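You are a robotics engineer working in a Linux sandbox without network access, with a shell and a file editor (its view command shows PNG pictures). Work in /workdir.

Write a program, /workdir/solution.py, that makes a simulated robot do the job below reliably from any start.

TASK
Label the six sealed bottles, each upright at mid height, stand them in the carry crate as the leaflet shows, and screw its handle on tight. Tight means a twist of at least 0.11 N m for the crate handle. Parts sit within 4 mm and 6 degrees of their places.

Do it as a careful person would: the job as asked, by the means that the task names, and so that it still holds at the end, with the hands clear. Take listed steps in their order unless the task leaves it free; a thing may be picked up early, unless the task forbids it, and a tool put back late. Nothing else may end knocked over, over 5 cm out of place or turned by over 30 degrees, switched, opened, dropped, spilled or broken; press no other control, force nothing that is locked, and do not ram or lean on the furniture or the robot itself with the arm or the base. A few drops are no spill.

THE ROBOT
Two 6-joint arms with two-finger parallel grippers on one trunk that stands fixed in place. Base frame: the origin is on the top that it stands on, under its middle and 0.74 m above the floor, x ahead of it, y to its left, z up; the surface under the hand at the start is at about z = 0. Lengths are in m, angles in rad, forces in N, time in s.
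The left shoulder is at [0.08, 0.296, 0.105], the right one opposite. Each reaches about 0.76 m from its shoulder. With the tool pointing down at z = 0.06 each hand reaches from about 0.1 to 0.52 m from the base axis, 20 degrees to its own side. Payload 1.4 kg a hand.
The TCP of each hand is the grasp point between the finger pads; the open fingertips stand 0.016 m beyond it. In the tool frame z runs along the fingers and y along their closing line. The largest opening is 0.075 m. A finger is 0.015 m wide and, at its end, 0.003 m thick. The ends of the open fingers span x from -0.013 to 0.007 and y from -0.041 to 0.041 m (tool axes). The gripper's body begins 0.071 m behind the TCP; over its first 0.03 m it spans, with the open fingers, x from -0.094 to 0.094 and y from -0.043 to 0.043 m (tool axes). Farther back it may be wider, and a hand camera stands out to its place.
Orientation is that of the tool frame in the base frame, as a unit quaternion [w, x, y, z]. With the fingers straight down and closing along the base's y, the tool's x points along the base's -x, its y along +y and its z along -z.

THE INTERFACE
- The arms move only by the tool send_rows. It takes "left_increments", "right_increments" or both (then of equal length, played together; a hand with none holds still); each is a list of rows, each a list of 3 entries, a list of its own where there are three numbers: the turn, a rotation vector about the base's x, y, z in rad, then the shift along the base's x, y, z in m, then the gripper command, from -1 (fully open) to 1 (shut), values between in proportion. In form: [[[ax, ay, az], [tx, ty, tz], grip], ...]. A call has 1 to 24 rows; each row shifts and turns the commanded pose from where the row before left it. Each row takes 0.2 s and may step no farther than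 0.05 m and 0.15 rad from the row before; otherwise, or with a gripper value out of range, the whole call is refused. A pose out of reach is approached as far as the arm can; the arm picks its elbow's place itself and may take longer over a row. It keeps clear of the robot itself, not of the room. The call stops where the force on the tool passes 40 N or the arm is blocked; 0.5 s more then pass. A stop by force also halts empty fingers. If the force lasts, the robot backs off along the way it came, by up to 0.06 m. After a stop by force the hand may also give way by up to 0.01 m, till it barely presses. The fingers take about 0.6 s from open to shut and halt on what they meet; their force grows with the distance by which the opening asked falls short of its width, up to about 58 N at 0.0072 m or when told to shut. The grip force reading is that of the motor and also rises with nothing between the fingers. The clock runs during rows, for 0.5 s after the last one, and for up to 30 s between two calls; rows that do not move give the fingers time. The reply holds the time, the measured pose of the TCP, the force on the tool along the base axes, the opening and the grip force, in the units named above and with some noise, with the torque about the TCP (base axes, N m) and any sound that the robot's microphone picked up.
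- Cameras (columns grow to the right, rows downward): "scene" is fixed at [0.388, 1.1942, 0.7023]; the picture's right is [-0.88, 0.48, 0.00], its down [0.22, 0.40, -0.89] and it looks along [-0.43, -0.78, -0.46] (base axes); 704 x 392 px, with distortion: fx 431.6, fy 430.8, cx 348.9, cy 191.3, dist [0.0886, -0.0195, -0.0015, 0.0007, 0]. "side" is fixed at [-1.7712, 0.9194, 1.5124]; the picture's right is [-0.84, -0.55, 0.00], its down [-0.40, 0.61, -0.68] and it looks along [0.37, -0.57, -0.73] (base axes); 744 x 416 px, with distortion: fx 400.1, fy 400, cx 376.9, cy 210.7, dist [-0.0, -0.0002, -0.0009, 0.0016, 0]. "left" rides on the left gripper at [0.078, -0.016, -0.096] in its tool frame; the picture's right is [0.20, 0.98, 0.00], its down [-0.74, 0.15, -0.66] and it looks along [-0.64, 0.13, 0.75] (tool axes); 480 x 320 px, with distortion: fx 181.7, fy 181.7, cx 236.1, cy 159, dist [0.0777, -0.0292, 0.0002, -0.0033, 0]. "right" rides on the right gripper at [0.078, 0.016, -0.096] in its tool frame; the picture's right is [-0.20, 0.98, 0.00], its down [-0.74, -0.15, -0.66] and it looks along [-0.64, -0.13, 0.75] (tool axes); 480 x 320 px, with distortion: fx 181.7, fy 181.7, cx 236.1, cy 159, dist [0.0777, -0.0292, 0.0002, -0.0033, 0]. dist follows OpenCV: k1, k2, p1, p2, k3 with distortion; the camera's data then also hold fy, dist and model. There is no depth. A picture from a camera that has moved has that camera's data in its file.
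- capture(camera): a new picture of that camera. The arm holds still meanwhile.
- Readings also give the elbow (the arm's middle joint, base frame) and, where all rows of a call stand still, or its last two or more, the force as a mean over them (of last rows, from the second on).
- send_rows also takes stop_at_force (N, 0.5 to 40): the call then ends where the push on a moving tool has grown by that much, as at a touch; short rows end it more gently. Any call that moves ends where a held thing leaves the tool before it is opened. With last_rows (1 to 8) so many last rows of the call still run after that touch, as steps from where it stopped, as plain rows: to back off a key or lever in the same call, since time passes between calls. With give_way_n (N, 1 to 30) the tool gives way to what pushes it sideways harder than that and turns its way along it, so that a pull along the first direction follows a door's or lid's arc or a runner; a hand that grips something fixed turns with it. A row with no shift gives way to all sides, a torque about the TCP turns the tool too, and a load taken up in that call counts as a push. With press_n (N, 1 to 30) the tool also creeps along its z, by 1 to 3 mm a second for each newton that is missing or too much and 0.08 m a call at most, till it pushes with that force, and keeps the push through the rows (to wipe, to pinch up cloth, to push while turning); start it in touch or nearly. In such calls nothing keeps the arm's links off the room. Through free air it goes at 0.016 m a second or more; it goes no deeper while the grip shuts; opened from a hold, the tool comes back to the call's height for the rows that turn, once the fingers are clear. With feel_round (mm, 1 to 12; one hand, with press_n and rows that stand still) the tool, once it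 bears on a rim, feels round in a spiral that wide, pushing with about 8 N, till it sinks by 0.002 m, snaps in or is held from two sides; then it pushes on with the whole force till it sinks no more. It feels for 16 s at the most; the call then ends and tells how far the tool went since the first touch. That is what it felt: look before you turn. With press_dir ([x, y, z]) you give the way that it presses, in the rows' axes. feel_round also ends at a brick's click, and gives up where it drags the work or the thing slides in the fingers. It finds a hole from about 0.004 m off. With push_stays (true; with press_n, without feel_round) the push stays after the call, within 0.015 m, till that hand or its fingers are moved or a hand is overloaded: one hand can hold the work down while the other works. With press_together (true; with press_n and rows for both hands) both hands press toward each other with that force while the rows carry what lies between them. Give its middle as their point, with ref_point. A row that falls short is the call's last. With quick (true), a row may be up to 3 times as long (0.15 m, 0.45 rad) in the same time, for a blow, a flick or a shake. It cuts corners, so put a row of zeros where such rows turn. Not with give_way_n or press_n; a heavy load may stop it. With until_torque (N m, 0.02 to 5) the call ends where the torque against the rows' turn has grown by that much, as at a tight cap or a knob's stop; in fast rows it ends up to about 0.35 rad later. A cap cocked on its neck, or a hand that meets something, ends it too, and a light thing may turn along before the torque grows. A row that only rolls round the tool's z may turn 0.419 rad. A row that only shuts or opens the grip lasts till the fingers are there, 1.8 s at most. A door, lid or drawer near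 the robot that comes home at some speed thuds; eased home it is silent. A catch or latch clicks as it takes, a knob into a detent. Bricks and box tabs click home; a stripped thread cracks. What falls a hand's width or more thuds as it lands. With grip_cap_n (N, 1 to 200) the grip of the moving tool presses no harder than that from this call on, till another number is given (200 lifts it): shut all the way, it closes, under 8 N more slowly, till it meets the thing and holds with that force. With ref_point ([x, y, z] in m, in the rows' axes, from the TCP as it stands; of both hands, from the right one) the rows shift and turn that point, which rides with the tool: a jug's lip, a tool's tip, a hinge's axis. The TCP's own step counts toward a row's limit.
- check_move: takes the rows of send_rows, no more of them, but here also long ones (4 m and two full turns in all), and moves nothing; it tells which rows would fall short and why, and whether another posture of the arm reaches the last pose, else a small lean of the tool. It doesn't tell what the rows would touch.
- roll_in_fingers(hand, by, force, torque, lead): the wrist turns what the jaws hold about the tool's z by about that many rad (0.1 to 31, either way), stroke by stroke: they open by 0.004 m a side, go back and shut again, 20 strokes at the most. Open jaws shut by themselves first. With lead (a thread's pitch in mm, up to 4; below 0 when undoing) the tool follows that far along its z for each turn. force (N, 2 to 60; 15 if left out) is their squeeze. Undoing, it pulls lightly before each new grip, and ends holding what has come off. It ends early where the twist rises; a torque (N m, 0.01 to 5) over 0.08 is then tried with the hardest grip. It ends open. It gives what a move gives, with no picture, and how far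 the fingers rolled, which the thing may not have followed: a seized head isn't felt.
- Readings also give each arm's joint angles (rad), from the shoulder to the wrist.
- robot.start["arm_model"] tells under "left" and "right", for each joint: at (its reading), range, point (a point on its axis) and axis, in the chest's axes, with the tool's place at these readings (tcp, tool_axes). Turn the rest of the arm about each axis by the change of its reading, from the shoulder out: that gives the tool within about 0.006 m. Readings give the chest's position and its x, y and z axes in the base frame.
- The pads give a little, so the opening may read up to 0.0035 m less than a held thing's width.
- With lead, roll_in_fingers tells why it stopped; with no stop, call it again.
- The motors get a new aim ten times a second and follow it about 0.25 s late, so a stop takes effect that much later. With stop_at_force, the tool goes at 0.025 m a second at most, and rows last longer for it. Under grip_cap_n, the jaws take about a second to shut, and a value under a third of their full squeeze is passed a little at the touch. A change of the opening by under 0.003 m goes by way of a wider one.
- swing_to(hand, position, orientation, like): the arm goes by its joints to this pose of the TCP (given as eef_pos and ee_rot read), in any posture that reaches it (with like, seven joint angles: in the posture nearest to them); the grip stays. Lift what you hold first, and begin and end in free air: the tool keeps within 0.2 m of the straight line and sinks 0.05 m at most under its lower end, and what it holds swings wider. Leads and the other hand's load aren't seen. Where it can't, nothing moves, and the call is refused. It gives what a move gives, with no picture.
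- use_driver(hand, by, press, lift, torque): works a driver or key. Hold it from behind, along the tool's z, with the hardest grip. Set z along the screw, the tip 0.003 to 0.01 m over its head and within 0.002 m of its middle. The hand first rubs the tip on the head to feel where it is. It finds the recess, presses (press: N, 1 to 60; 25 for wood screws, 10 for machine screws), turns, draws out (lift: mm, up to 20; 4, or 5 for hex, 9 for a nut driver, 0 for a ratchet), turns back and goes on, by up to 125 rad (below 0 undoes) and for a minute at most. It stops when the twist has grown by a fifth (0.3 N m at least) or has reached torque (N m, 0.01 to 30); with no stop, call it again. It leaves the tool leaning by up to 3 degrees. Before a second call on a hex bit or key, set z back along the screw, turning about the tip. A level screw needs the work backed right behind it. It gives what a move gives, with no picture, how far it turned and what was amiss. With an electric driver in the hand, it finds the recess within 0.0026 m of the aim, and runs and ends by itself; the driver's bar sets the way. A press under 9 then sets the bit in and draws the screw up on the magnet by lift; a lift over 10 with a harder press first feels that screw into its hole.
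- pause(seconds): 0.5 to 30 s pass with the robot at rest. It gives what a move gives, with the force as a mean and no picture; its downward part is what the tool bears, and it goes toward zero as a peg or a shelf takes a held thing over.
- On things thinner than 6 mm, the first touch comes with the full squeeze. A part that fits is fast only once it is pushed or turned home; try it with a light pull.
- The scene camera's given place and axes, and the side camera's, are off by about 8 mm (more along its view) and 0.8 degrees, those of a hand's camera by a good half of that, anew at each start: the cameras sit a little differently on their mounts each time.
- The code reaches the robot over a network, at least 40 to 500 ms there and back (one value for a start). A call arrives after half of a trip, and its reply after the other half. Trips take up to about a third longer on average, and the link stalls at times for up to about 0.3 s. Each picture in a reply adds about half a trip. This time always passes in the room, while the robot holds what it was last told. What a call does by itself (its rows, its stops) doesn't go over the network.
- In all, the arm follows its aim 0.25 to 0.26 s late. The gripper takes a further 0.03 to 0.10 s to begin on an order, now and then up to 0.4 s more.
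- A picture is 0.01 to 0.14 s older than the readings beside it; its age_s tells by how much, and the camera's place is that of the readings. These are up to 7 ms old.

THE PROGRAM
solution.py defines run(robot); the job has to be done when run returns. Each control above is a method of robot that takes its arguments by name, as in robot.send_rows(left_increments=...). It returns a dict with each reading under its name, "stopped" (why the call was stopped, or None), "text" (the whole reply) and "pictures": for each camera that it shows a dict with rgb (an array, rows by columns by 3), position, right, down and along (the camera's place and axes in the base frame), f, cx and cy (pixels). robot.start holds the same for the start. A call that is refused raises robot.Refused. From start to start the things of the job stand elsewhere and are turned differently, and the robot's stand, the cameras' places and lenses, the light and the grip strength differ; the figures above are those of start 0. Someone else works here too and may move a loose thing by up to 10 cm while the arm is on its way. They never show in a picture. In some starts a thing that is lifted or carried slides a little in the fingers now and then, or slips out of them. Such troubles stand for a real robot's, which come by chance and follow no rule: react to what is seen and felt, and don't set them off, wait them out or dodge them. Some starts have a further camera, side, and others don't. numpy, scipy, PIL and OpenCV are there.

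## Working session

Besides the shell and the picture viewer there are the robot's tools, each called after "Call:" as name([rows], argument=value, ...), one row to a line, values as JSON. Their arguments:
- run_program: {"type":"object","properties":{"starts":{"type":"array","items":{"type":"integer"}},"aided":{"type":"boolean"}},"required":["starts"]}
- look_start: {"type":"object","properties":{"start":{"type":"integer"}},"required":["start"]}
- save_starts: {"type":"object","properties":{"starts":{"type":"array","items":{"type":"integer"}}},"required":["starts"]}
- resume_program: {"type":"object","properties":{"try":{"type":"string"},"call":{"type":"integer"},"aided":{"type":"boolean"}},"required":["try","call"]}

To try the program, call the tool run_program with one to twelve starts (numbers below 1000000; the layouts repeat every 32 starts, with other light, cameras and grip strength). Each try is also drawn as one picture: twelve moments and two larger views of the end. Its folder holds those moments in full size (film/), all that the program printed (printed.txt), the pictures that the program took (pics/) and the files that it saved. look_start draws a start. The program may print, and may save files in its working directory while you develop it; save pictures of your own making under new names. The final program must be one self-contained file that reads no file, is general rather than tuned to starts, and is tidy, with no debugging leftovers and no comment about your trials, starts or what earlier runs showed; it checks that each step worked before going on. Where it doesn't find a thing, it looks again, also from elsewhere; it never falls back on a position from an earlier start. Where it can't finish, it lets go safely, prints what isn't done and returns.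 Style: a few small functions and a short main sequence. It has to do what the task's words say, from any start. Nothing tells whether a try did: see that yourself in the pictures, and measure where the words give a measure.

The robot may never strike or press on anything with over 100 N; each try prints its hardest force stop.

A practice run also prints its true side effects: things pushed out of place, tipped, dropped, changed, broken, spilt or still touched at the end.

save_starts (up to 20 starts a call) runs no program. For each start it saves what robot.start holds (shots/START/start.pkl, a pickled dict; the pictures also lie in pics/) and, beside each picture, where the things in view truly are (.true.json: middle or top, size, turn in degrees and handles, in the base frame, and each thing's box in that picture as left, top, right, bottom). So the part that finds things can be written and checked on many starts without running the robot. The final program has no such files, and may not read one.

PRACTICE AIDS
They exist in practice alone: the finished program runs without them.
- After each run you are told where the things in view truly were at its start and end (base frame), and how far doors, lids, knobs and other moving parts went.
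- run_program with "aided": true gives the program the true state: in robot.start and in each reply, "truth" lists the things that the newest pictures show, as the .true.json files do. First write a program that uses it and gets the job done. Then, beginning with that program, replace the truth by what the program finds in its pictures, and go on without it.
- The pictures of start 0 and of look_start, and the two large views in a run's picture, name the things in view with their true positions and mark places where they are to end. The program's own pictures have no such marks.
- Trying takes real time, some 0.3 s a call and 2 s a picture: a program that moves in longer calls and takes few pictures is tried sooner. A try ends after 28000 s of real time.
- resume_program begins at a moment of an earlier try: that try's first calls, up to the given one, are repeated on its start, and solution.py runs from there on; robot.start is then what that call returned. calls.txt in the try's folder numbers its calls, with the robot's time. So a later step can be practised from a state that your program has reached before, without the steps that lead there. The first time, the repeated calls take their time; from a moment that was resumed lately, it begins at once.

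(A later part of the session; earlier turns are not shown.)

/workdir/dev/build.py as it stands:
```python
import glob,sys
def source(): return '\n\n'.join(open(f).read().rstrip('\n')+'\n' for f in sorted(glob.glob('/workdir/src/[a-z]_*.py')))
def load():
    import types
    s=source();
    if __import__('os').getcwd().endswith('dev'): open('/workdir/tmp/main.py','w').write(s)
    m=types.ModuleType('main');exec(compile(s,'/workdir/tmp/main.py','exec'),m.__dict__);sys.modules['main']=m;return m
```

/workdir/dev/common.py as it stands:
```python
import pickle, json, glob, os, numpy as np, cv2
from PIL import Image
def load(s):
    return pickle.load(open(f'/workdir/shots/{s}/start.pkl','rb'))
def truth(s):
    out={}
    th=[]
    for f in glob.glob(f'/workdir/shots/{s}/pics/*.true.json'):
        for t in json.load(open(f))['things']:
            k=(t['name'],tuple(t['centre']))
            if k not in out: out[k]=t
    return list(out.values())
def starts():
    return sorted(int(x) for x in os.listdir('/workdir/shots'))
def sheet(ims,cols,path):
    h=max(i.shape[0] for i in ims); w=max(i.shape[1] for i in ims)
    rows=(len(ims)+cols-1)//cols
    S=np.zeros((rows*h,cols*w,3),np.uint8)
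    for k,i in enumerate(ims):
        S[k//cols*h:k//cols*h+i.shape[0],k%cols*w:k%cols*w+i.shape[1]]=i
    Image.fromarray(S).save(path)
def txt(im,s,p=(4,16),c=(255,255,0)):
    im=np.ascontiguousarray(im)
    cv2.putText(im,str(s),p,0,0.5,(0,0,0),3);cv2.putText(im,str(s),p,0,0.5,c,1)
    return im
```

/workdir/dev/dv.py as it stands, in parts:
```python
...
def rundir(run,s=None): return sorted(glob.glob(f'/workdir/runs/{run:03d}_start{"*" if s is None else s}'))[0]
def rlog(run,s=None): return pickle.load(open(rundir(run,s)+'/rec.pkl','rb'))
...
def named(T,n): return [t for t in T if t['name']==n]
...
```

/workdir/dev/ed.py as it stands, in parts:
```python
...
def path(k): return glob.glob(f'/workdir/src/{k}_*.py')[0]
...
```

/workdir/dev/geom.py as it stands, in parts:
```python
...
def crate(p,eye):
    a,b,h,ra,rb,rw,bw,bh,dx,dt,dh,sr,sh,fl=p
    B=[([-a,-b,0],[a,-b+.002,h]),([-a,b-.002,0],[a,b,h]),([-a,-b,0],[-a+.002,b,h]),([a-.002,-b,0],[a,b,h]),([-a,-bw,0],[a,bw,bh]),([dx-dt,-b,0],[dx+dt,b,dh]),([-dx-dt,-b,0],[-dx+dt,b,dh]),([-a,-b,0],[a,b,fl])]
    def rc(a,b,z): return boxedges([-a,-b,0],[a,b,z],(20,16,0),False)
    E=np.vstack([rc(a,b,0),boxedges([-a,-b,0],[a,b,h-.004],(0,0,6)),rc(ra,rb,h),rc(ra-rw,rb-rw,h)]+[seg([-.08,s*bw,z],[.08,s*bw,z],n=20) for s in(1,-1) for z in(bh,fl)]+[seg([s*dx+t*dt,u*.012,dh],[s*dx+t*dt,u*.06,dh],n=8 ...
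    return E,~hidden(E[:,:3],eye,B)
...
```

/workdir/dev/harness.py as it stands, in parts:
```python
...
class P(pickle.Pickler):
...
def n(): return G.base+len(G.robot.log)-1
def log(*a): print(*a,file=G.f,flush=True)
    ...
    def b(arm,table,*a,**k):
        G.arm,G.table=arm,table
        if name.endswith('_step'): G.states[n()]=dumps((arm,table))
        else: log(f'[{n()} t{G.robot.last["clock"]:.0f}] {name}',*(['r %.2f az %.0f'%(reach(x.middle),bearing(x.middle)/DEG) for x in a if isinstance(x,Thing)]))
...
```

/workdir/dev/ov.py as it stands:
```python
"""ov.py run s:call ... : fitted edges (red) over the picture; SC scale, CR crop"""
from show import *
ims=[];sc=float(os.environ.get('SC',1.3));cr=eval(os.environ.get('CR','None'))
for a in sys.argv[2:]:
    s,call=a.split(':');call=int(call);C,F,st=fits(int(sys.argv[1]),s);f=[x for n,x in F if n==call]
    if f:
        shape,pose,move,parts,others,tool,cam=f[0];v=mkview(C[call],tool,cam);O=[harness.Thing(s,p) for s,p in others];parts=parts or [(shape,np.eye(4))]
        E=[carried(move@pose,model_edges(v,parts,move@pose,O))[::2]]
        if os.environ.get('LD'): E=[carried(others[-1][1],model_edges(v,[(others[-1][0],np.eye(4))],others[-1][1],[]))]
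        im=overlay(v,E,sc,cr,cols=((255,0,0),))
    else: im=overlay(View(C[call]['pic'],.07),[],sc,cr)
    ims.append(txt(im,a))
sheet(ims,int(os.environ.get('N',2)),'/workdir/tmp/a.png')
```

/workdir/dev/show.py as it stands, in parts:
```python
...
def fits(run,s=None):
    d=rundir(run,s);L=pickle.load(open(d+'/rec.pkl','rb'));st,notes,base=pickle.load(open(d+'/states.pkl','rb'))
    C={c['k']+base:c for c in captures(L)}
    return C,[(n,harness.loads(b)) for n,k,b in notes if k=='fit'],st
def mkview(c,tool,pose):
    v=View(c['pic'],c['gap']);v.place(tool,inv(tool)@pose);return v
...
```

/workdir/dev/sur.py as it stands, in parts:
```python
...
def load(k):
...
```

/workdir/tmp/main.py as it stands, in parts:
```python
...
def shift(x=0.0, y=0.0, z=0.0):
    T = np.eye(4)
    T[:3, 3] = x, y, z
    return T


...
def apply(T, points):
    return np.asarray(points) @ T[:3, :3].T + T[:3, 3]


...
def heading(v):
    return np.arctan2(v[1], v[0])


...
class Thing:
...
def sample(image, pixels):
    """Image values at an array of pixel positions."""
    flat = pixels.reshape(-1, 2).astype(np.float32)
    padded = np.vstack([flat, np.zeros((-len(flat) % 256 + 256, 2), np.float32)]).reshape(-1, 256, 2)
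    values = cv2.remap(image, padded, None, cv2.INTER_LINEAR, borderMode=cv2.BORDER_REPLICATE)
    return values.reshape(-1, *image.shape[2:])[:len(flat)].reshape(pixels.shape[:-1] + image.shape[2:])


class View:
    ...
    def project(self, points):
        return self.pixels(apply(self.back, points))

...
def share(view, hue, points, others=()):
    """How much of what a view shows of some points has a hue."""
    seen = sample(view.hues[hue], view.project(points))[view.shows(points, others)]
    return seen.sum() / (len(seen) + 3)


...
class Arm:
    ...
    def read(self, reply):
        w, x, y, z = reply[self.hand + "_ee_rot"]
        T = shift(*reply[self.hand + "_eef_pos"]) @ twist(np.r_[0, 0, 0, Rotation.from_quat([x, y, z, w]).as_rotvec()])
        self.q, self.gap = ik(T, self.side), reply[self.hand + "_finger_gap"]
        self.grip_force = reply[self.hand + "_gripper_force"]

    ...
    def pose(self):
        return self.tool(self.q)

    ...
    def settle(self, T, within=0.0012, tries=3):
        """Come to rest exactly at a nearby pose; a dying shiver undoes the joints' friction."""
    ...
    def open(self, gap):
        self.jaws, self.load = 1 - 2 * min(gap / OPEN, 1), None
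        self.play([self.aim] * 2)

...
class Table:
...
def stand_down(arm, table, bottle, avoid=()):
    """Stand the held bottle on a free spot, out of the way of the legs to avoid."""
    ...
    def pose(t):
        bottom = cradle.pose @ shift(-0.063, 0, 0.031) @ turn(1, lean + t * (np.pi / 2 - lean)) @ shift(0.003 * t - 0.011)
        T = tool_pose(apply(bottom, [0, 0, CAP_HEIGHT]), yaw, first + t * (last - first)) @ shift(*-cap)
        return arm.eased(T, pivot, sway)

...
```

View /workdir/tmp/a.png

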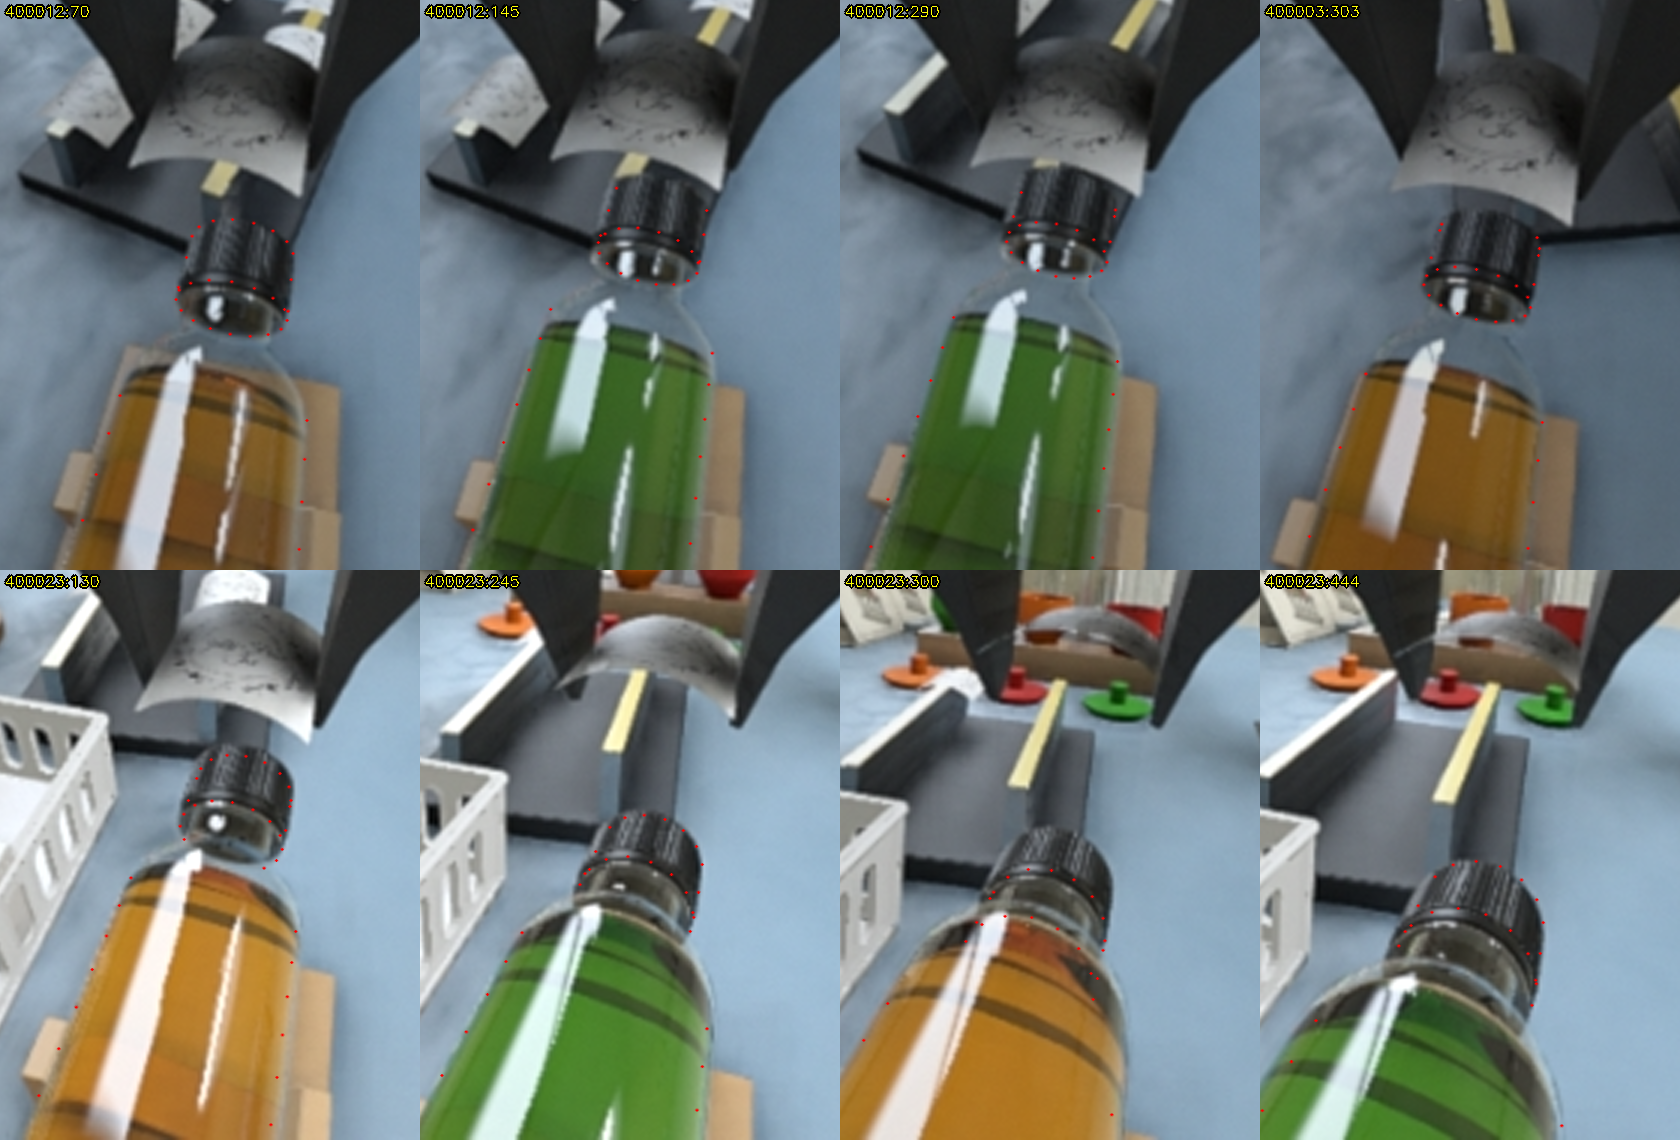

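```bash
cd /workdir/dev; cat > lb2.py <<'EOF'
"""close views of the cradled bottle, with its true pose in the frame of the held label"""
from show import *
import re
def cases(run=38):
    out=[]
    for d in sorted(glob.glob(f'/workdir/runs/{run:03d}_*')):
        s=d.split('start')[1];t=open(d+'/log.txt').read();C,F,st=fits(run,s)
        for m in re.finditer(r'stick_label r (\S+).*\n\s+(\d+) load \[(.*?)\].*?err \[(.*?)\].*\n.*?rot \[.*?\] hits (\S+) err \[(.*?)\]',t):
            a=int(m[2]);le,be=(np.array(m[i].split(),float) for i in(4,6));shape,pose,move,parts,others,tool,cam=[x for n,x in F if n==a][0]
            out.append(Plan(name=f'{s}:{a}',view=mkview(C[a],tool,cam),prior=pose,fit=move@pose,true=shift(0,MM*(le[1]-be[1]))@move@pose,others=[Thing(*o) for o in others]))
    return out
def unroll(v,pose,r=.0235):
    up=heading(pose[2,:2]);a,z=np.meshgrid(up+np.arange(-50,51,2)*DEG,np.arange(80,165,.25)*MM)
    return sample(v.smooth,v.project(apply(pose,np.dstack([r*np.cos(a),r*np.sin(a),z]))))
if __name__=='__main__':
    ims=[]
    for c in cases():
        im=cv2.resize(unroll(c.view,c.true).astype(np.uint8),(60,680))[::-1].copy()
        for z in range(90,165,10): im[680-(z-80)*8,:8]=(255,0,0)
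        ims.append(im);print(c.name,end=' ')
    cv2.imwrite('/workdir/tmp/a.png',np.hstack(ims)[:,:,::-1])
EOF
python lb2.py
```

```text
300008:70 300008:126 400003:69 400003:127 400003:184 400003:243 400003:303 400003:420 400012:70 400012:145 400012:290 400012:347 400012:404 400012:462 400023:71 400023:130 400023:187 400023:245 400023:300 400023:444 400031:145 400031:203 400031:261 400031:321 400031:379 400031:575 
```

View /workdir/tmp/a.png

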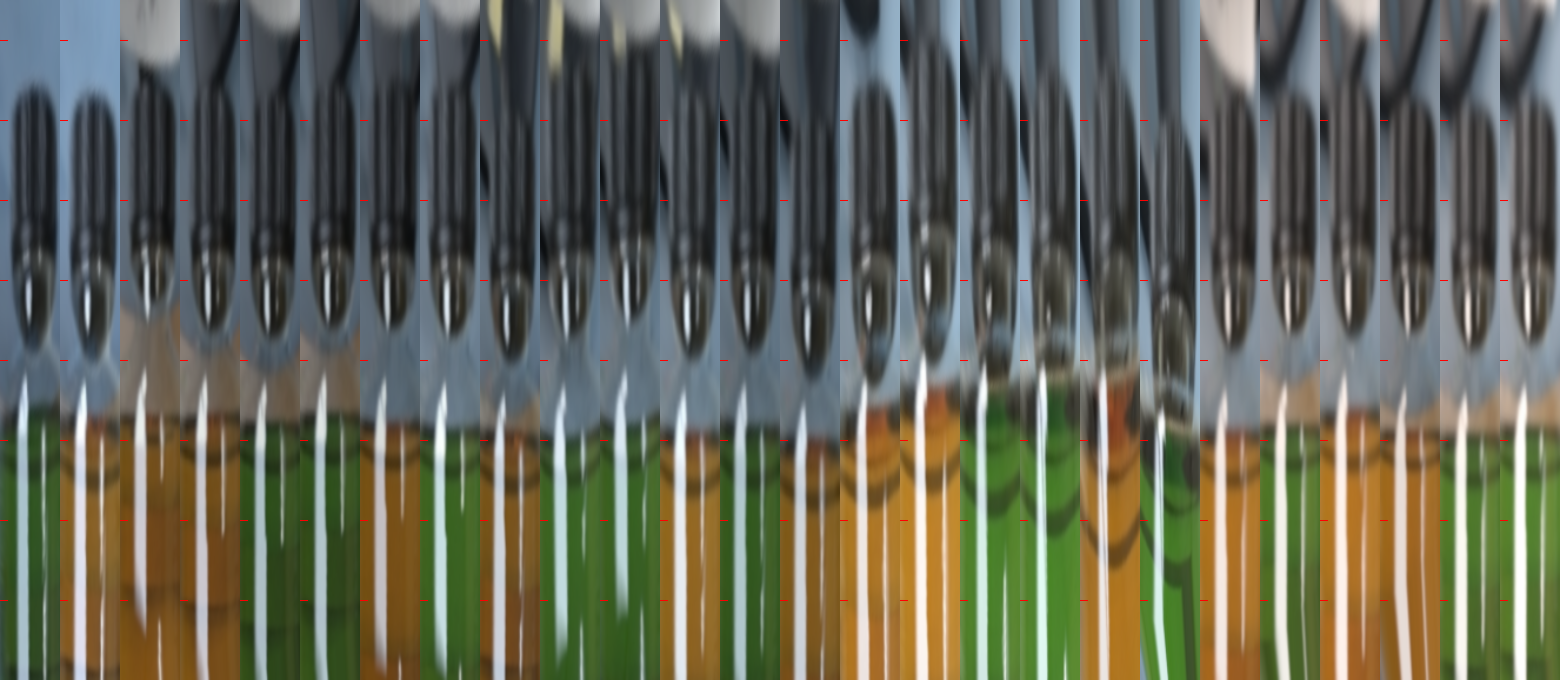

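```bash
cd /workdir; cat > /tmp/q.py <<'EOF'
import re,glob
for d in sorted(glob.glob('/workdir/runs/038_*')):
    t=open(d+'/log.txt').read();print(d[-6:])
    for m in re.finditer(r'\] raise_up\n\s+(\d+) fit.*?hits (\S+) err (\[.*?\]).*\n.*\n.*pitch (\d+)\n\s+\d+ gap (.*)\n.*stand_down.*\n\s+(\d+) load (.*)\n.*pitch (\d+)\n.*?move (\[.*?\]).*hits (\S+) err (\[.*?\]).*\n(?:.*share.*\n\s+\d+ label (\S+) true height (\S+) spin err (\S+))?',t):
        print(' ',*[re.sub(r'\s+',' ',x or '-') for x in m.groups()])
EOF
python /tmp/q.py
```

```text
300000
300008
  84 0.58 [ 0.4 -5.3] 10 32.2 > 32.1 92 [14. 1.9 -1. ] [-0.6 1.4 0. ] err [6.5 0.9] z 96.0 tilt 4 yaw 143.4/-130.0 17 [-4.9 1.4 0.2] 0.60 [3.6 2.5] 77.7 78.5 -3.8
400003
  82 0.45 [ 2.4 -0.3] 10 32.9 > 32.4 90 [-12.6 -0.4 1.9] [ 0.2 -7.3 -0. ] err [ 1.6 10.2] z 93.0 tilt 6 yaw -109.2/126.0 9 [4.5 2.2 1.4] 0.38 [ 1.3 13. ] 70.5 75.5 -8.7
  140 0.46 [-3.2 -0.1] 10 32.3 > 31.6 150 [-14.7 1.1 3.6] [-0.4 -8.7 0. ] err [4.8 7.8] z 97.0 tilt 8 yaw -131.7/-135.0 7 [2.4 2.6 0.3] 0.32 [ 5.1 12.4] 70.0 77.5 -1.4
  197 0.46 [-4.3 -0.3] 10 32.5 > 32.3 206 [-9.7 -0.3 3.1] [ 0.3 -5.9 -0. ] err [-2. 6.4] z 95.0 tilt 3 yaw -48.4/-33.0 10 [ 4.1 -5.7 1.2] 0.62 [-0.2 4.3] 78.4 78.5 1.8
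  258 0.51 [-2.6 -0.4] 10 32.3 > 32.2 266 [3.1 0.5 0.4] [-0.1 -1.2 0. ] err [-2.9 5.4] z 96.0 tilt 2 yaw -61.3/-172.0 15 [ 0.3 -3.4 1.4] 0.63 [-1.8 3.6] 77.5 77.5 1.0
  318 0.50 [-1. -2.3] 10 31.4 > 31.3 326 [-11.9 1.1 2.6] [-0.2 -7.9 0. ] err [-8.3 0.3] z 97.0 tilt 6 yaw 59.2/73.0 8 [2.2 0.3 0.9] 0.24 [-8.5 0. ] - - -
  435 0.35 [-2.8 1.1] 10 31.7 > 31.6 444 [-4.4 1.1 -4. ] [-0.3 -4.7 0. ] err [-3.1 2.1] z 99.0 tilt 5 yaw 142.8/-109.0 11 [4.8 2.4 1.8] 0.50 [-0.8 2.4] 71.0 77.5 -8.5
400012
  83 0.52 [-0.6 -4.2] 10 32.3 > 32.3 92 [10.3 0.2 1.5] [-0. 2.2 0. ] err [-4.2 -0.4] z 93.0 tilt 5 yaw -106.6/174.0 18 [ 0.3 -6.9 0.6] 0.57 [-2.3 -3.4] 74.2 74.5 -4.0
  158 0.44 [ 0.6 -17.2] 25 30.5 > 30.7 167 [-23.5 0.7 18.4] [-0.2 -8.9 0. ] err [24.4 -9.5] z 92.0 tilt 7 yaw 175.5/-141.0 27 [11. 2.9 0.5] 0.26 [38.5 -9. ] - - -
  305 0.40 [ 3. -10.9] 25 31.0 > 30.8 313 [-17.1 -0.5 4.9] [ 0.3 -10.4 -0. ] err [ 2.2 -2.9] z 97.0 tilt 9 yaw -154.2/136.0 26 [ 4.1 -2.7 1.4] 0.38 [ 6.5 -1.5] 81.6 84.5 -2.1
  362 0.47 [-0.7 -7.9] 10 31.5 > 32.3 369 [16.8 -0.5 -4.3] [ 0.2 4.5 -0. ] err [7.6 9.7] z 93.0 tilt 25 yaw -127.7/24.0 21 [-4. -3.7 0.3] 0.35 [-33.9 -45.1] None 99.5 -52.8
  419 0.53 [-0.9 -7.4] 10 31.5 > 31.6 427 [ 8.5 1. -1.2] [-0.3 2.1 0. ] err [ 4.1 -17.4] z 104.0 tilt 10 yaw 115.4/146.0 18 [-9.2 22.9 0.5] 0.40 [ 0.4 -4.7] None 79.5 3.0
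  477 0.46 [-1.5 -3.8] 10 32.1 > 31.7 484 [17.2 -0. -8.8] [ 0.1 5.4 -0. ] err [ 5.7 -7.3] z 102.0 tilt 8 yaw 130.5/74.0 21 [-3.3 4.9 1. ] 0.49 [ 2.8 -6.2] 72.6 74.5 -4.5
  702 0.47 [-0.5 -5.5] 10 32.3 > 32.0 711 [1.1 0.2 0.3] [ 0. -1.5 -0. ] err [-4.5 -0.2] z 97.0 tilt 6 yaw 113.5/93.0 14 [ 4.7 -4.4 -2.1] 0.58 [-1.6 -2.1] 75.5 76.5 7.6
400023
  86 0.36 [-1.6 -3.9] 10 31.1 > 31.0 94 [13. 0.4 -8.2] [-0.1 2.3 0. ] err [0.3 1.5] z 104.0 tilt 2 yaw -116.4/139.0 18 [-0.3 -2.3 0.1] 0.55 [0.5 0.7] 75.9 77.5 -6.3
  145 0.46 [-1.7 -4.8] 10 30.6 > 30.6 153 [-1.9 1.6 -4.4] [-0.5 -2.3 0. ] err [ 7.8 13.3] z 107.0 tilt 6 yaw -121.4/156.0 14 [-15.6 -16.1 0. ] 0.52 [0.5 3.7] 80.5 82.5 -1.7
  202 0.35 [-0.9 -5. ] 10 31.3 > 32.2 210 [15.1 -0.5 -1.2] [ 0.3 4.3 -0. ] err [7.1 1.6] z 96.0 tilt 9 yaw 174.2/115.0 20 [-10.6 -1.5 -0.2] 0.50 [3.7 1.6] 78.8 80.5 -2.3
  259 0.44 [-0.8 -3.4] 10 31.2 > 32.2 266 [20.1 -0. -3.3] [0. 6.5 0. ] err [ 1.1 -1.1] z 96.0 tilt 9 yaw 128.6/-22.0 22 [-2.3 2.2 0.8] 0.50 [ 1.4 -1.7] 83.6 84.5 -0.6
  315 0.43 [-1. -4.6] 10 31.3 > 30.9 322 [ 4.4 0.1 -3.6] [ 0.1 -1.7 -0. ] err [1.8 9.7] z 103.0 tilt 3 yaw -136.2/128.0 14 [ -4.4 -10.6 0.3] 0.54 [0.3 3.1] 69.5 71.5 -2.9
  458 0.46 [-0.2 -3.5] 10 31.6 > 31.2 465 [13.4 -0.4 -7.5] [ 0.2 2.5 -0. ] err [-2. -0.3] z 99.0 tilt 4 yaw 78.1/90.0 18 [2.4 1.8 1.6] 0.39 [-0.4 -1.5] 79.7 81.5 -2.1
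  639 0.56 [ 5.4 -2.4] 22 32.5 > 32.4 649 [-40.6 0.6 0.9] [ -0.1 -11.8 0. ] err [1.7 4.8] z 106.0 tilt 10 yaw 16.5/-31.0 3 [ 0.1 0.8 -0.2] 0.58 [2.4 4. ] None 85.5 -83.8
400031
  44 0.42 [-5.4 -0.7] 15 32.3 > 32.5 52 [-17.9 0.3 -5.3] [-0.1 -4. 0. ] err [-23.7 -26.8] z 111.0 tilt 32 yaw -129.4/-80.0 5 [ 7.6 -12.1 -0.3] 0.08 [ 0.3 -1. ] - - -
  101 0.37 [-6.7 4.8] 10 32.0 > 31.8 110 [-25.4 -0.5 7.7] [ 0.3 -12.2 -0. ] err [4.3 2.4] z 93.0 tilt 9 yaw 23.1/-7.0 9 [-5.9 -3.7 -0.2] 0.42 [1.1 0.6] - - -
  159 0.42 [-0.1 -7.9] 10 32.4 > 31.6 167 [-11.6 0.5 4.2] [-0.1 -6.7 0. ] err [6.8 0.8] z 95.0 tilt 1 yaw -153.9/-66.0 9 [-11.2 -3.4 0.2] 0.44 [0.6 0.1] 73.5 77.5 -2.2
  218 0.45 [-0.5 -6.4] 10 32.3 > 32.3 226 [ 5.1 0.8 -4.5] [-0.2 -0.8 0. ] err [-4.5 -5.3] z 98.0 tilt 2 yaw -11.5/-119.0 15 [ 0.7 -2. 1.2] 0.44 [-5.7 -5. ] 73.4 76.5 -1.5
  335 0.43 [-1.1 -6.6] 10 32.0 > 31.8 343 [-1.5 -0. 1.9] [-0. -1.9 -0. ] err [ 8.9 -4.9] z 94.0 tilt 4 yaw 158.4/-39.0 14 [-15.7 5.8 0.2] 0.41 [ 0.4 -0.9] None 76.5 2.4
  392 0.43 [-1.4 -6.5] 10 32.1 > 31.8 399 [-7.6 0.5 0. ] [-0.1 -5. 0. ] err [2.2 6.7] z 101.0 tilt 1 yaw -115.9/-101.0 11 [-9.6 -9.4 -0.5] 0.42 [-3.1 1.6] None 75.5 0.8
  588 0.44 [-1. -6.] 10 32.1 > 31.8 596 [-2.7 -0.1 -0.2] [ 0.2 -2.5 -0. ] err [0.4 5.7] z 102.0 tilt 2 yaw -109.8/-39.0 13 [ -6.3 -12.5 -0.4] 0.48 [-3.5 -0.1] 76.2 77.5 -8.8
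```

```bash
cd /workdir/dev; cat > rz.py <<'EOF'
"""rz.py run: the bottle's true tilt and seat after each raise_up"""
from dv import *
import re,sys
np.set_printoptions(precision=1)
for d in sorted(glob.glob(f'/workdir/runs/{int(sys.argv[1]):03d}_*')):
    t=open(d+'/log.txt').read();L=pickle.load(open(d+'/rec.pkl','rb'));print(os.path.basename(d))
    for m in re.finditer(r'\] raise_up\n\s+(\d+) fit.*\n.*\n.*pitch (\d+)\n\s+(\d+) gap (.*)\n.*\n\s+(\d+) load',t):
        o=[];a,b=int(m[3]),int(m[5]);k0=next(k for k in range(a,0,-1) if 'grip_cap_n' in L[k][1])
        for k in range(k0+1,b):
            n,kw,r=L[k]
            if n=='capture': continue
            p=np.array(r['left_eef_pos']);B=named(r['truth'],'sealed bottle')
            if not B: continue
            bo=min(B,key=lambda t:np.linalg.norm(t['centre']-p));o.append('F%.0f t%d d%.0f'%(r['left_gripper_force'],bo['tilt'],1000*np.linalg.norm(bo['centre']-p)))
        print(' ',m[1],'p',m[2],' | '.join(o))
EOF
python rz.py 38
```

```text
038_start300000
038_start300008
  84 p 10 F12 t90 d71 | F11 t13 d69 | F53 t13 d70 | F47 t11 d71 | F46 t4 d72
038_start400003
  82 p 10 F6 t90 d71 | F8 t15 d66 | F49 t15 d66 | F49 t31 d71 | F49 t6 d72
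  140 p 10 F11 t90 d71 | F9 t16 d67 | F49 t17 d67 | F49 t31 d72 | F49 t8 d71
  197 p 10 F10 t90 d71 | F10 t18 d67 | F49 t18 d67 | F49 t22 d69 | F49 t3 d70
  258 p 10 F12 t90 d71 | F11 t20 d69 | F50 t20 d68 | F49 t13 d69 | F49 t2 d70
  318 p 10 F11 t88 d73 | F10 t16 d66 | F49 t16 d66 | F49 t28 d70 | F49 t6 d71
  435 p 10 F11 t87 d70 | F9 t19 d63 | F50 t19 d62 | F49 t27 d67 | F49 t5 d68
038_start400012
  83 p 10 F11 t90 d74 | F11 t12 d72 | F51 t12 d72 | F51 t5 d76 | F51 t5 d76
  158 p 25 F11 t84 d86 | F11 t8 d71 | F51 t8 d71 | F51 t8 d75 | F51 t7 d75
  305 p 25 F10 t83 d80 | F9 t4 d66 | F50 t4 d66 | F51 t12 d71 | F50 t9 d74
  362 p 10 F12 t87 d77 | F11 t31 d79 | F52 t31 d78 | F52 t25 d82
  419 p 10 F13 t87 d78 | F11 t18 d68 | F52 t18 d68 | F52 t11 d68 | F52 t10 d68
  477 p 10 F14 t89 d73 | F12 t15 d66 | F52 t15 d66 | F51 t8 d67
  702 p 10 F11 t90 d74 | F10 t9 d68 | F51 t10 d68 | F52 t10 d69 | F51 t6 d67
038_start400023
  86 p 10 F11 t90 d83 | F11 t11 d73 | F55 t11 d73 | F54 t3 d67 | F54 t2 d67
  145 p 10 F9 t87 d85 | F9 t13 d71 | F56 t13 d70 | F55 t4 d65 | F55 t6 d64
  202 p 10 F8 t89 d85 | F12 t15 d79 | F56 t15 d80 | F56 t9 d73
  259 p 10 F12 t90 d84 | F9 t15 d80 | F55 t15 d80 | F56 t9 d75
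  315 p 10 F12 t88 d84 | F10 t12 d73 | F56 t12 d73 | F49 t3 d68
  458 p 10 F14 t90 d85 | F11 t10 d73 | F54 t10 d73 | F54 t4 d73
  639 p 22 F12 t90 d69 | F10 t19 d64 | F56 t19 d64 | F56 t10 d65 | F56 t10 d65
038_start400031
  44 p 15 F13 t90 d74 | F12 t46 d68 | F51 t46 d68 | F51 t33 d61 | F51 t32 d61
  101 p 10 F11 t90 d82 | F9 t2 d72 | F50 t2 d71 | F49 t9 d71
  159 p 10 F10 t89 d85 | F9 t6 d75 | F49 t6 d74 | F49 t20 d75 | F49 t1 d75
  218 p 10 F13 t90 d83 | F9 t6 d72 | F49 t6 d72 | F45 t23 d74 | F45 t2 d75
  335 p 10 F13 t90 d85 | F12 t9 d75 | F50 t9 d75 | F50 t5 d71
  392 p 10 F11 t90 d85 | F10 t6 d73 | F49 t6 d73 | F50 t1 d67
  588 p 10 F11 t90 d85 | F11 t8 d74 | F49 t8 d74 | F50 t24 d74 | F50 t2 d68
```

```bash
cd /workdir/dev; cat > sp.py <<'EOF'
"""sp.py run: error budget of the label's direction in the crate"""
from show import *
import re,sys
def lab(T,c):
    L=[t for t in named(T,'sticky label') if np.hypot(*(np.array(t['centre'])-c)[:2])<.03 and t['tilt']>60]
    return min(L,key=lambda t:np.hypot(*(np.array(t['centre'])-c)[:2])) if L else None
w=lambda a:(a+180)%360-180
for d in sorted(glob.glob(f'/workdir/runs/{int(sys.argv[1]):03d}_*')):
    s=d.split('start')[1];t=open(d+'/log.txt').read();L=pickle.load(open(d+'/rec.pkl','rb'));print(s);C,F,st=fits(int(sys.argv[1]),s)
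    for m in re.finditer(r'pick_up\n\s+(\d+) fit.*\n.*\n\s+(\d+) settle.*\n\s+(\d+) gap.*\n.*put_in_crate\n\s+(\d+) load.*\n.*fit crate.*yaw (\S+)/(\S+)\n(?:\s.*\n)*?\s+(\d+) settle.*\n\s+(\d+) lower_in True',t):
        a=int(m[1]);shape,pose,move,*_=[x for n,x in F if n==a][0];c=pose[:3,3];l=lab(L[a][2]['truth'],c)
        if not l: print('  no label in view',a);continue
        y0=l['yaw'];est=w(heading((move@pose)[:3,0])/DEG+90-y0);o=[]
        for k in(int(m[2]),int(m[3]),int(m[7]),int(m[8]),int(m[8])+3):
            r=L[k][2];p=np.array(r['left_eef_pos']);b=min(named(r['truth'],'sealed bottle'),key=lambda t:np.linalg.norm(t['centre']-p+[0,0,.07]));l=lab(r['truth'],b['centre']);K=named(r['truth'],'carry crate')
            o.append((l['yaw'] if l else np.nan,K[0]['yaw'] if K else np.nan,b['yaw']))
        print('  %d est err %.1f | grip %+.0f | crate est %.1f | vs crate: hover %.0f in %.0f end %.0f'%(a,est,w(o[1][0]-y0),(float(m[5])-float(m[6])+90)%180-90,*[(x[0]-x[1]+90)%180-90 for x in o[2:]]))
EOF
python sp.py 38
```

```text
300000
300008
400003
  453 est err -0.9 | grip +0 | crate est -1.3 | vs crate: hover 0 in 0 end 0
  476 est err -2.7 | grip +0 | crate est -1.6 | vs crate: hover 2 in 1 end 1
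  500 est err 2.2 | grip +0 | crate est -1.4 | vs crate: hover -2 in -3 end -3
  523 est err -3.0 | grip -1 | crate est -1.0 | vs crate: hover 2 in 2 end 2
  548 est err 6.1 | grip +0 | crate est -0.9 | vs crate: hover -7 in -8 end -8
  573 est err -1.9 | grip +0 | crate est -1.5 | vs crate: hover 1 in 0 end 0
400012
  493 est err -4.3 | grip +0 | crate est 0.6 | vs crate: hover 4 in 5 end 5
  517 est err 1.4 | grip +0 | crate est 0.5 | vs crate: hover -2 in 0 end -1
  616 est err -0.9 | grip +0 | crate est -0.1 | vs crate: hover 0 in 1 end 1
  639 est err 4.2 | grip +0 | crate est 0.7 | vs crate: hover -4 in -4 end -4
  662 est err -1.4 | grip +0 | crate est 0.0 | vs crate: hover 1 in 3 end 3
  720 est err -5.5 | grip +0 | crate est 0.0 | vs crate: hover 5 in 6 end 6
400023
  473 est err -4.3 | grip +0 | crate est 0.0 | vs crate: hover 5 in 5 end 5
  no label in view 496
  519 est err 1.5 | grip +0 | crate est -0.7 | vs crate: hover -2 in -3 end -3
  no label in view 543
  566 est err 1.1 | grip +0 | crate est -0.3 | vs crate: hover -1 in 1 end 1
  657 est err -2.3 | grip +1 | crate est 0.3 | vs crate: hover 4 in 3 end 3
400031
```

```bash
cd /workdir; cat dev/pk.py; awk '/^\[76[0-9] |^\[7[7-9][0-9] /{f=1} f' runs/038_start400023/log.txt | grep -v "views 19\|settle\|share\|label" | cut -c1-150 | awk '/sink/{printf "%s:%s ",$1,$4; next}{print ""; print}' | grep -v '^$' | head -50 | cut -c1-700
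```

```text
"""pk.py run starts: pecks of the handle against the truth"""
from dv import *
import sys,re
run=int(sys.argv[1])
for s in sys.argv[2:]:
    L=rlog(run,s);txt=open(rundir(run,s)+'/log.txt').read()
    out=[]
    for k,d in re.findall(r'^   (\d+) PRINT \[[^\]]*\] 0\.0\d+ (0\.\d+)$',txt,re.M):
        k=int(k);d=float(d)
        j=k-1 if d>.011 else k
        T=L[j][2]['truth'];h=named(T,'crate handle')[0];c=named(T,'carry crate')[0]
        out.append('%s%d,%d/z%d/t%d'%('*' if .015<d<.0215 else '-' if d>.015 else ' ',*(1000*(np.array(h['centre'])-c['centre'])[:2]).round(),1000*h['centre'][2]-78,h['tilt']))
    print(s,' '.join(out))
    print(h)
    for k,(n,kw,r) in enumerate(L):
        if 'text' in r and re.search('crack|thud|click',r['text']): print(k,re.findall('.*(?:crack|thud|click).*',r['text']))
[764 t1520] take_handle
   766 fit handle views 1 move [8.  4.2 7.4] rot [-0.1  0.1 -0.3] hits 0.41 err [ 5.8 -1.4] z 88.0 tilt 0 yaw 86.5/-98.0
   772 gap 57.6 > 57.6
[772 t1572] mount_handle
   774 load [ 5.8  0.2 -6.6] [-0.2  0.2  0. ] err [0.3 1.1] z 156.0 tilt 2 yaw 40.6/-129.0
   774 fit crate views 1 move [4.3 1.  5.7] rot [-0.3  0.5  0.2] hits 0.57 err [ 1.9 -3.3] z 31.0 tilt 0 yaw -1.5/179.0
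779:0.0240 782:0.0094 785:0.0108 789:0.0095 792:0.0102 795:0.0098 799:0.0095 803:0.0098 807:0.0108 811:0.0092 815:0.0097 819:0.0095 823:0.0093 827:0.0099 831:0.0098 835:0.0096 839:0.0103 843:0.0094 847:0.0095 851:0.0099 
   855 load [ 2.6  0.1 -5.7] [-0.1  2.5  0. ] err [ 0.9 -0.3] z 158.0 tilt 4 yaw 40.8/-130.0
   855 fit crate views 1 move [ 0.9 -1.1  5.8] rot [-0.2  0.6  0.2] hits 0.58 err [ 2.7 -4.4] z 31.0 tilt 0 yaw -1.2/179.0
859:0.0241 863:0.0096 866:0.0089 869:0.0117 870:0.0052 874:0.0089 878:0.0091 882:0.0091 886:0.0092 890:0.0106 893:0.0108 896:0.0098 900:0.0099 903:0.0099 906:0.0115 907:0.0059 911:0.0093 915:0.0093 919:0.0090 923:0.0091 927:0.0084 931:0.0094 
   935 load [ 3.6  0.  -7. ] [-0.1  3.   0. ] err [1.3 0.5] z 160.0 tilt 7 yaw 41.3/-131.0
   935 fit crate views 1 move [-0.1  1.   5.7] rot [-0.2  0.5  0.4] hits 0.61 err [ 2.6 -3.4] z 31.0 tilt 0 yaw -0.9/179.0
939:0.0244 943:0.0089 946:0.0088 949:0.0112 953:0.0104 957:0.0093 961:0.0092 965:0.0092 968:0.0114 972:0.0092 976:0.0090 980:0.0094 983:0.0093 987:0.0098 991:0.0091 995:0.0092 999:0.0089 1003:0.0091 1007:0.0091 1011:0.0093 1015:0.0088 1018:0.0096 1021:0.0125 1022:0.0061 1026:0.0095 1030:0.0088 1034:0.0093 1038:0.0111 1042:0.0099 1046:0.0134 1047:0.0061 1051:0.0107 1055:0.0083 1059:0.0094 
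   1061 PRINT setback: the handle does not go onto its stud
[1061 t2298] let_go
[1062 t2299] put_back
   1064 load [ 1.3 -0.  -1.1] [-0.1 -0.4  0. ] err [3.2 1.2] z 147.0 tilt 6 yaw 71.8/-103.0
1068:0.0212 1069:0.0180 
[1072 t2322] survey
   offsets [ 0.  -0.   0.   2.4 -1.6 -3.1] mount [2.7 0.2 6.9]
[1111 t2358] take_handle
   1113 fit handle views 1 move [13.1  7.9  5.1] rot [ 0.   0.  -1.3] hits 0.38 err [14.3 -2. ] z 88.0 tilt 0 yaw 82.0/-103.0
   1119 gap 56.3 > 56.2
[1119 t2410] mount_handle
   1121 load [-7.1  0.2  2.6] [-0.1 -4.1  0. ] err [13.9 -8.6] z 156.0 tilt 2 yaw 40.9/-130.0
   1121 fit crate views 1 move [3.9 2.  5. ] rot [-0.3  0.5  0.1] hits 0.49 err [ 2.9 -3.2] z 31.0 tilt 0 yaw -1.4/179.0
1125:0.0218 1129:0.0138 1130:0.0059 1134:0.0162 1135:0.0058 1139:0.0155 1140:0.0062 1144:0.0157 1145:0.0059 1149:0.0177 1150:0.0059 1154:0.0147 1155:0.0059 1159:0.0147 1160:0.0060 1163:0.0171 1164:0.0062 1168:0.0177 1169:0.0057 1173:0.0129 1174:0.0061 1178:0.0149 1179:0.0063 1183:0.0151 1184:0.0058 1188:0.0169 1189:0.0061 1193:0.0159 1194:0.0068 1198:0.0179 1199:0.0056 1203:0.0157 1204:0.0063 1208:0.0164 1209:0.0056 1213:0.0115 1214:0.0062 1218:0.0153 1219:0.0060 
   1223 load [-2.4  0.2  3.3] [-0.2 -4.7  0. ] err [13.2 -7.7] z 158.0 tilt 2 yaw 41.2/-132.0
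   1223 fit crate views 1 move [0.8 1.5 5.1] rot [-0.4  0.3  0.1] hits 0.51 err [ 2.7 -2.8] z 31.0 tilt 0 yaw -1.3/179.0
1229:0.0231 1233:0.0155 1234:0.0060 1238:0.0155 1239:0.0064 1243:0.0116 1244:0.0065 1248:0.0178 1249:0.0067 1253:0.0172 1254:0.0060 1258:0.0131 1259:0.0067 1263:0.0144 1264:0.0054 1268:0.0170 1269:0.0079 1273:0.0182 1274:0.0056 1278:0.0151 1279:0.0061 1283:0.0137 1284:0.0060 1288:0.0159 1289:0.0080 1293:0.0145 1294:0.0060 1298:0.0179 1299:0.0066 1303:0.0175 1304:0.0058 1308:0.0152 1309:0.0063 1313:0.0151 1314:0.0058 1318:0.0152 1319:0.0064 1323:0.0167 1324:0.0061 
   1328 load [-15.9  -0.3  15.7] [ 0.1 -9.2 -0. ] err [ 19.3 -14.1] z 161.0 tilt 1 yaw 41.4/-133.0
   1328 fit crate views 1 move [2.7 0.3 5.2] rot [-0.1  0.3  0.7] hits 0.50 err [ 4.4 -4.5] z 31.0 tilt 0 yaw -0.6/179.0
   1331 PRINT setback: something is in the way
[1331 t2966] let_go
[1332 t2968] put_back
   1334 load [ 11.6   0.3 -12.1] [-0.1  3.4  0. ] err [25.9 -6.5] z 153.0 tilt 12 yaw 66.6/-111.0
1338:0.0223 1339:0.0210 
[1342 t2990] survey
   offsets [-0.   0.1 -0.3  2.6 -1.2 -2.7] mount [2.6 0.4 6.9]
[1381 t3028] take_handle
   1383 fit handle views 1 move [ 17.3 -15.6   0.8] rot [ 0.   0.1 -1.2] hits 0.21 err [-103.6  -28.1] z 14.0 tilt 95 yaw 0.8/70.0
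   1383 PRINT setback: a thing is not where it was
[1383 t3063] let_go
   1387 PRINT not done: 1 handle to screw tight
```

```bash
cd /workdir/dev; cat > pk.py <<'EOF'
"""pk.py run starts: pecks of the handle against the truth (middle offset from the stud, height of the foot, tilt)"""
from dv import *
import sys,re
run=int(sys.argv[1])
for s in sys.argv[2:]:
    L=rlog(run,s);txt=open(rundir(run,s)+'/log.txt').read();out=[]
    for k,a,d in re.findall(r'^   (\d+) sink (\S+) (\S+)$',txt,re.M)[:int(os.environ.get('N',25))]:
        k=int(k);T=L[k][2]['truth'];h=named(T,'crate handle')[0];c=named(T,'carry crate')[0]
        out.append('%d:%.1f(%d,%d z%d t%d)'%(k,1000*float(d),*(1000*(np.array(h['centre'])-c['centre'])[:2]).round(),1000*h['centre'][2]-78,h['tilt']))
    print(s,' '.join(out))
EOF
N=22 python pk.py 38 400023 400003 400012; cd ..;  PYTHONPATH=$PYTHONPATH:dev N=3 SC=1.15 python dev/ov.py 38 400023:766 400023:774 400023:1113; cp tmp/a.png tmp/b.png;  LD=1 PYTHONPATH=$PYTHONPATH:dev N=3 SC=1.15 python dev/ov.py 38 400023:774 400023:855 400023:1121; python -c "
import cv2,numpy as np
cv2.imwrite('tmp/a.png',np.vstack([cv2.imread('tmp/b.png'),cv2.imread('tmp/a.png')]))"
```

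```text
400023 779:24.0(-21,-8 z48 t1) 782:9.4(6,-6 z62 t1) 785:10.8(1,-3 z60 t2) 789:9.5(9,-6 z62 t2) 792:10.2(2,-2 z61 t2) 795:9.8(2,-7 z62 t2) 799:9.5(6,-3 z62 t2) 803:9.8(8,-7 z62 t2) 807:10.8(1,-2 z61 t2) 811:9.2(-1,-7 z62 t3) 815:9.7(9,-2 z62 t2) 819:9.5(10,-7 z62 t3) 823:9.3(-2,-5 z62 t2) 827:9.9(11,-5 z61 t3) 831:9.8(2,0 z62 t2) 835:9.6(5,-7 z62 t3) 839:10.3(1,-1 z61 t2) 843:9.4(0,-7 z62 t4) 847:9.5(6,0 z62 t3) 851:9.9(6,-7 z62 t3) 859:24.1(-22,-7 z48 t1) 863:9.6(9,-6 z61 t1)
400003 608:22.7(-26,-14 z48 t0) 612:18.9(0,0 z52 t0) 613:2.5(0,0 z52 t0)
400012 755:21.1(-3,24 z48 t0) 759:9.1(1,-3 z62 t0) 763:18.3(0,0 z52 t0) 764:2.2(0,0 z52 t0)
```

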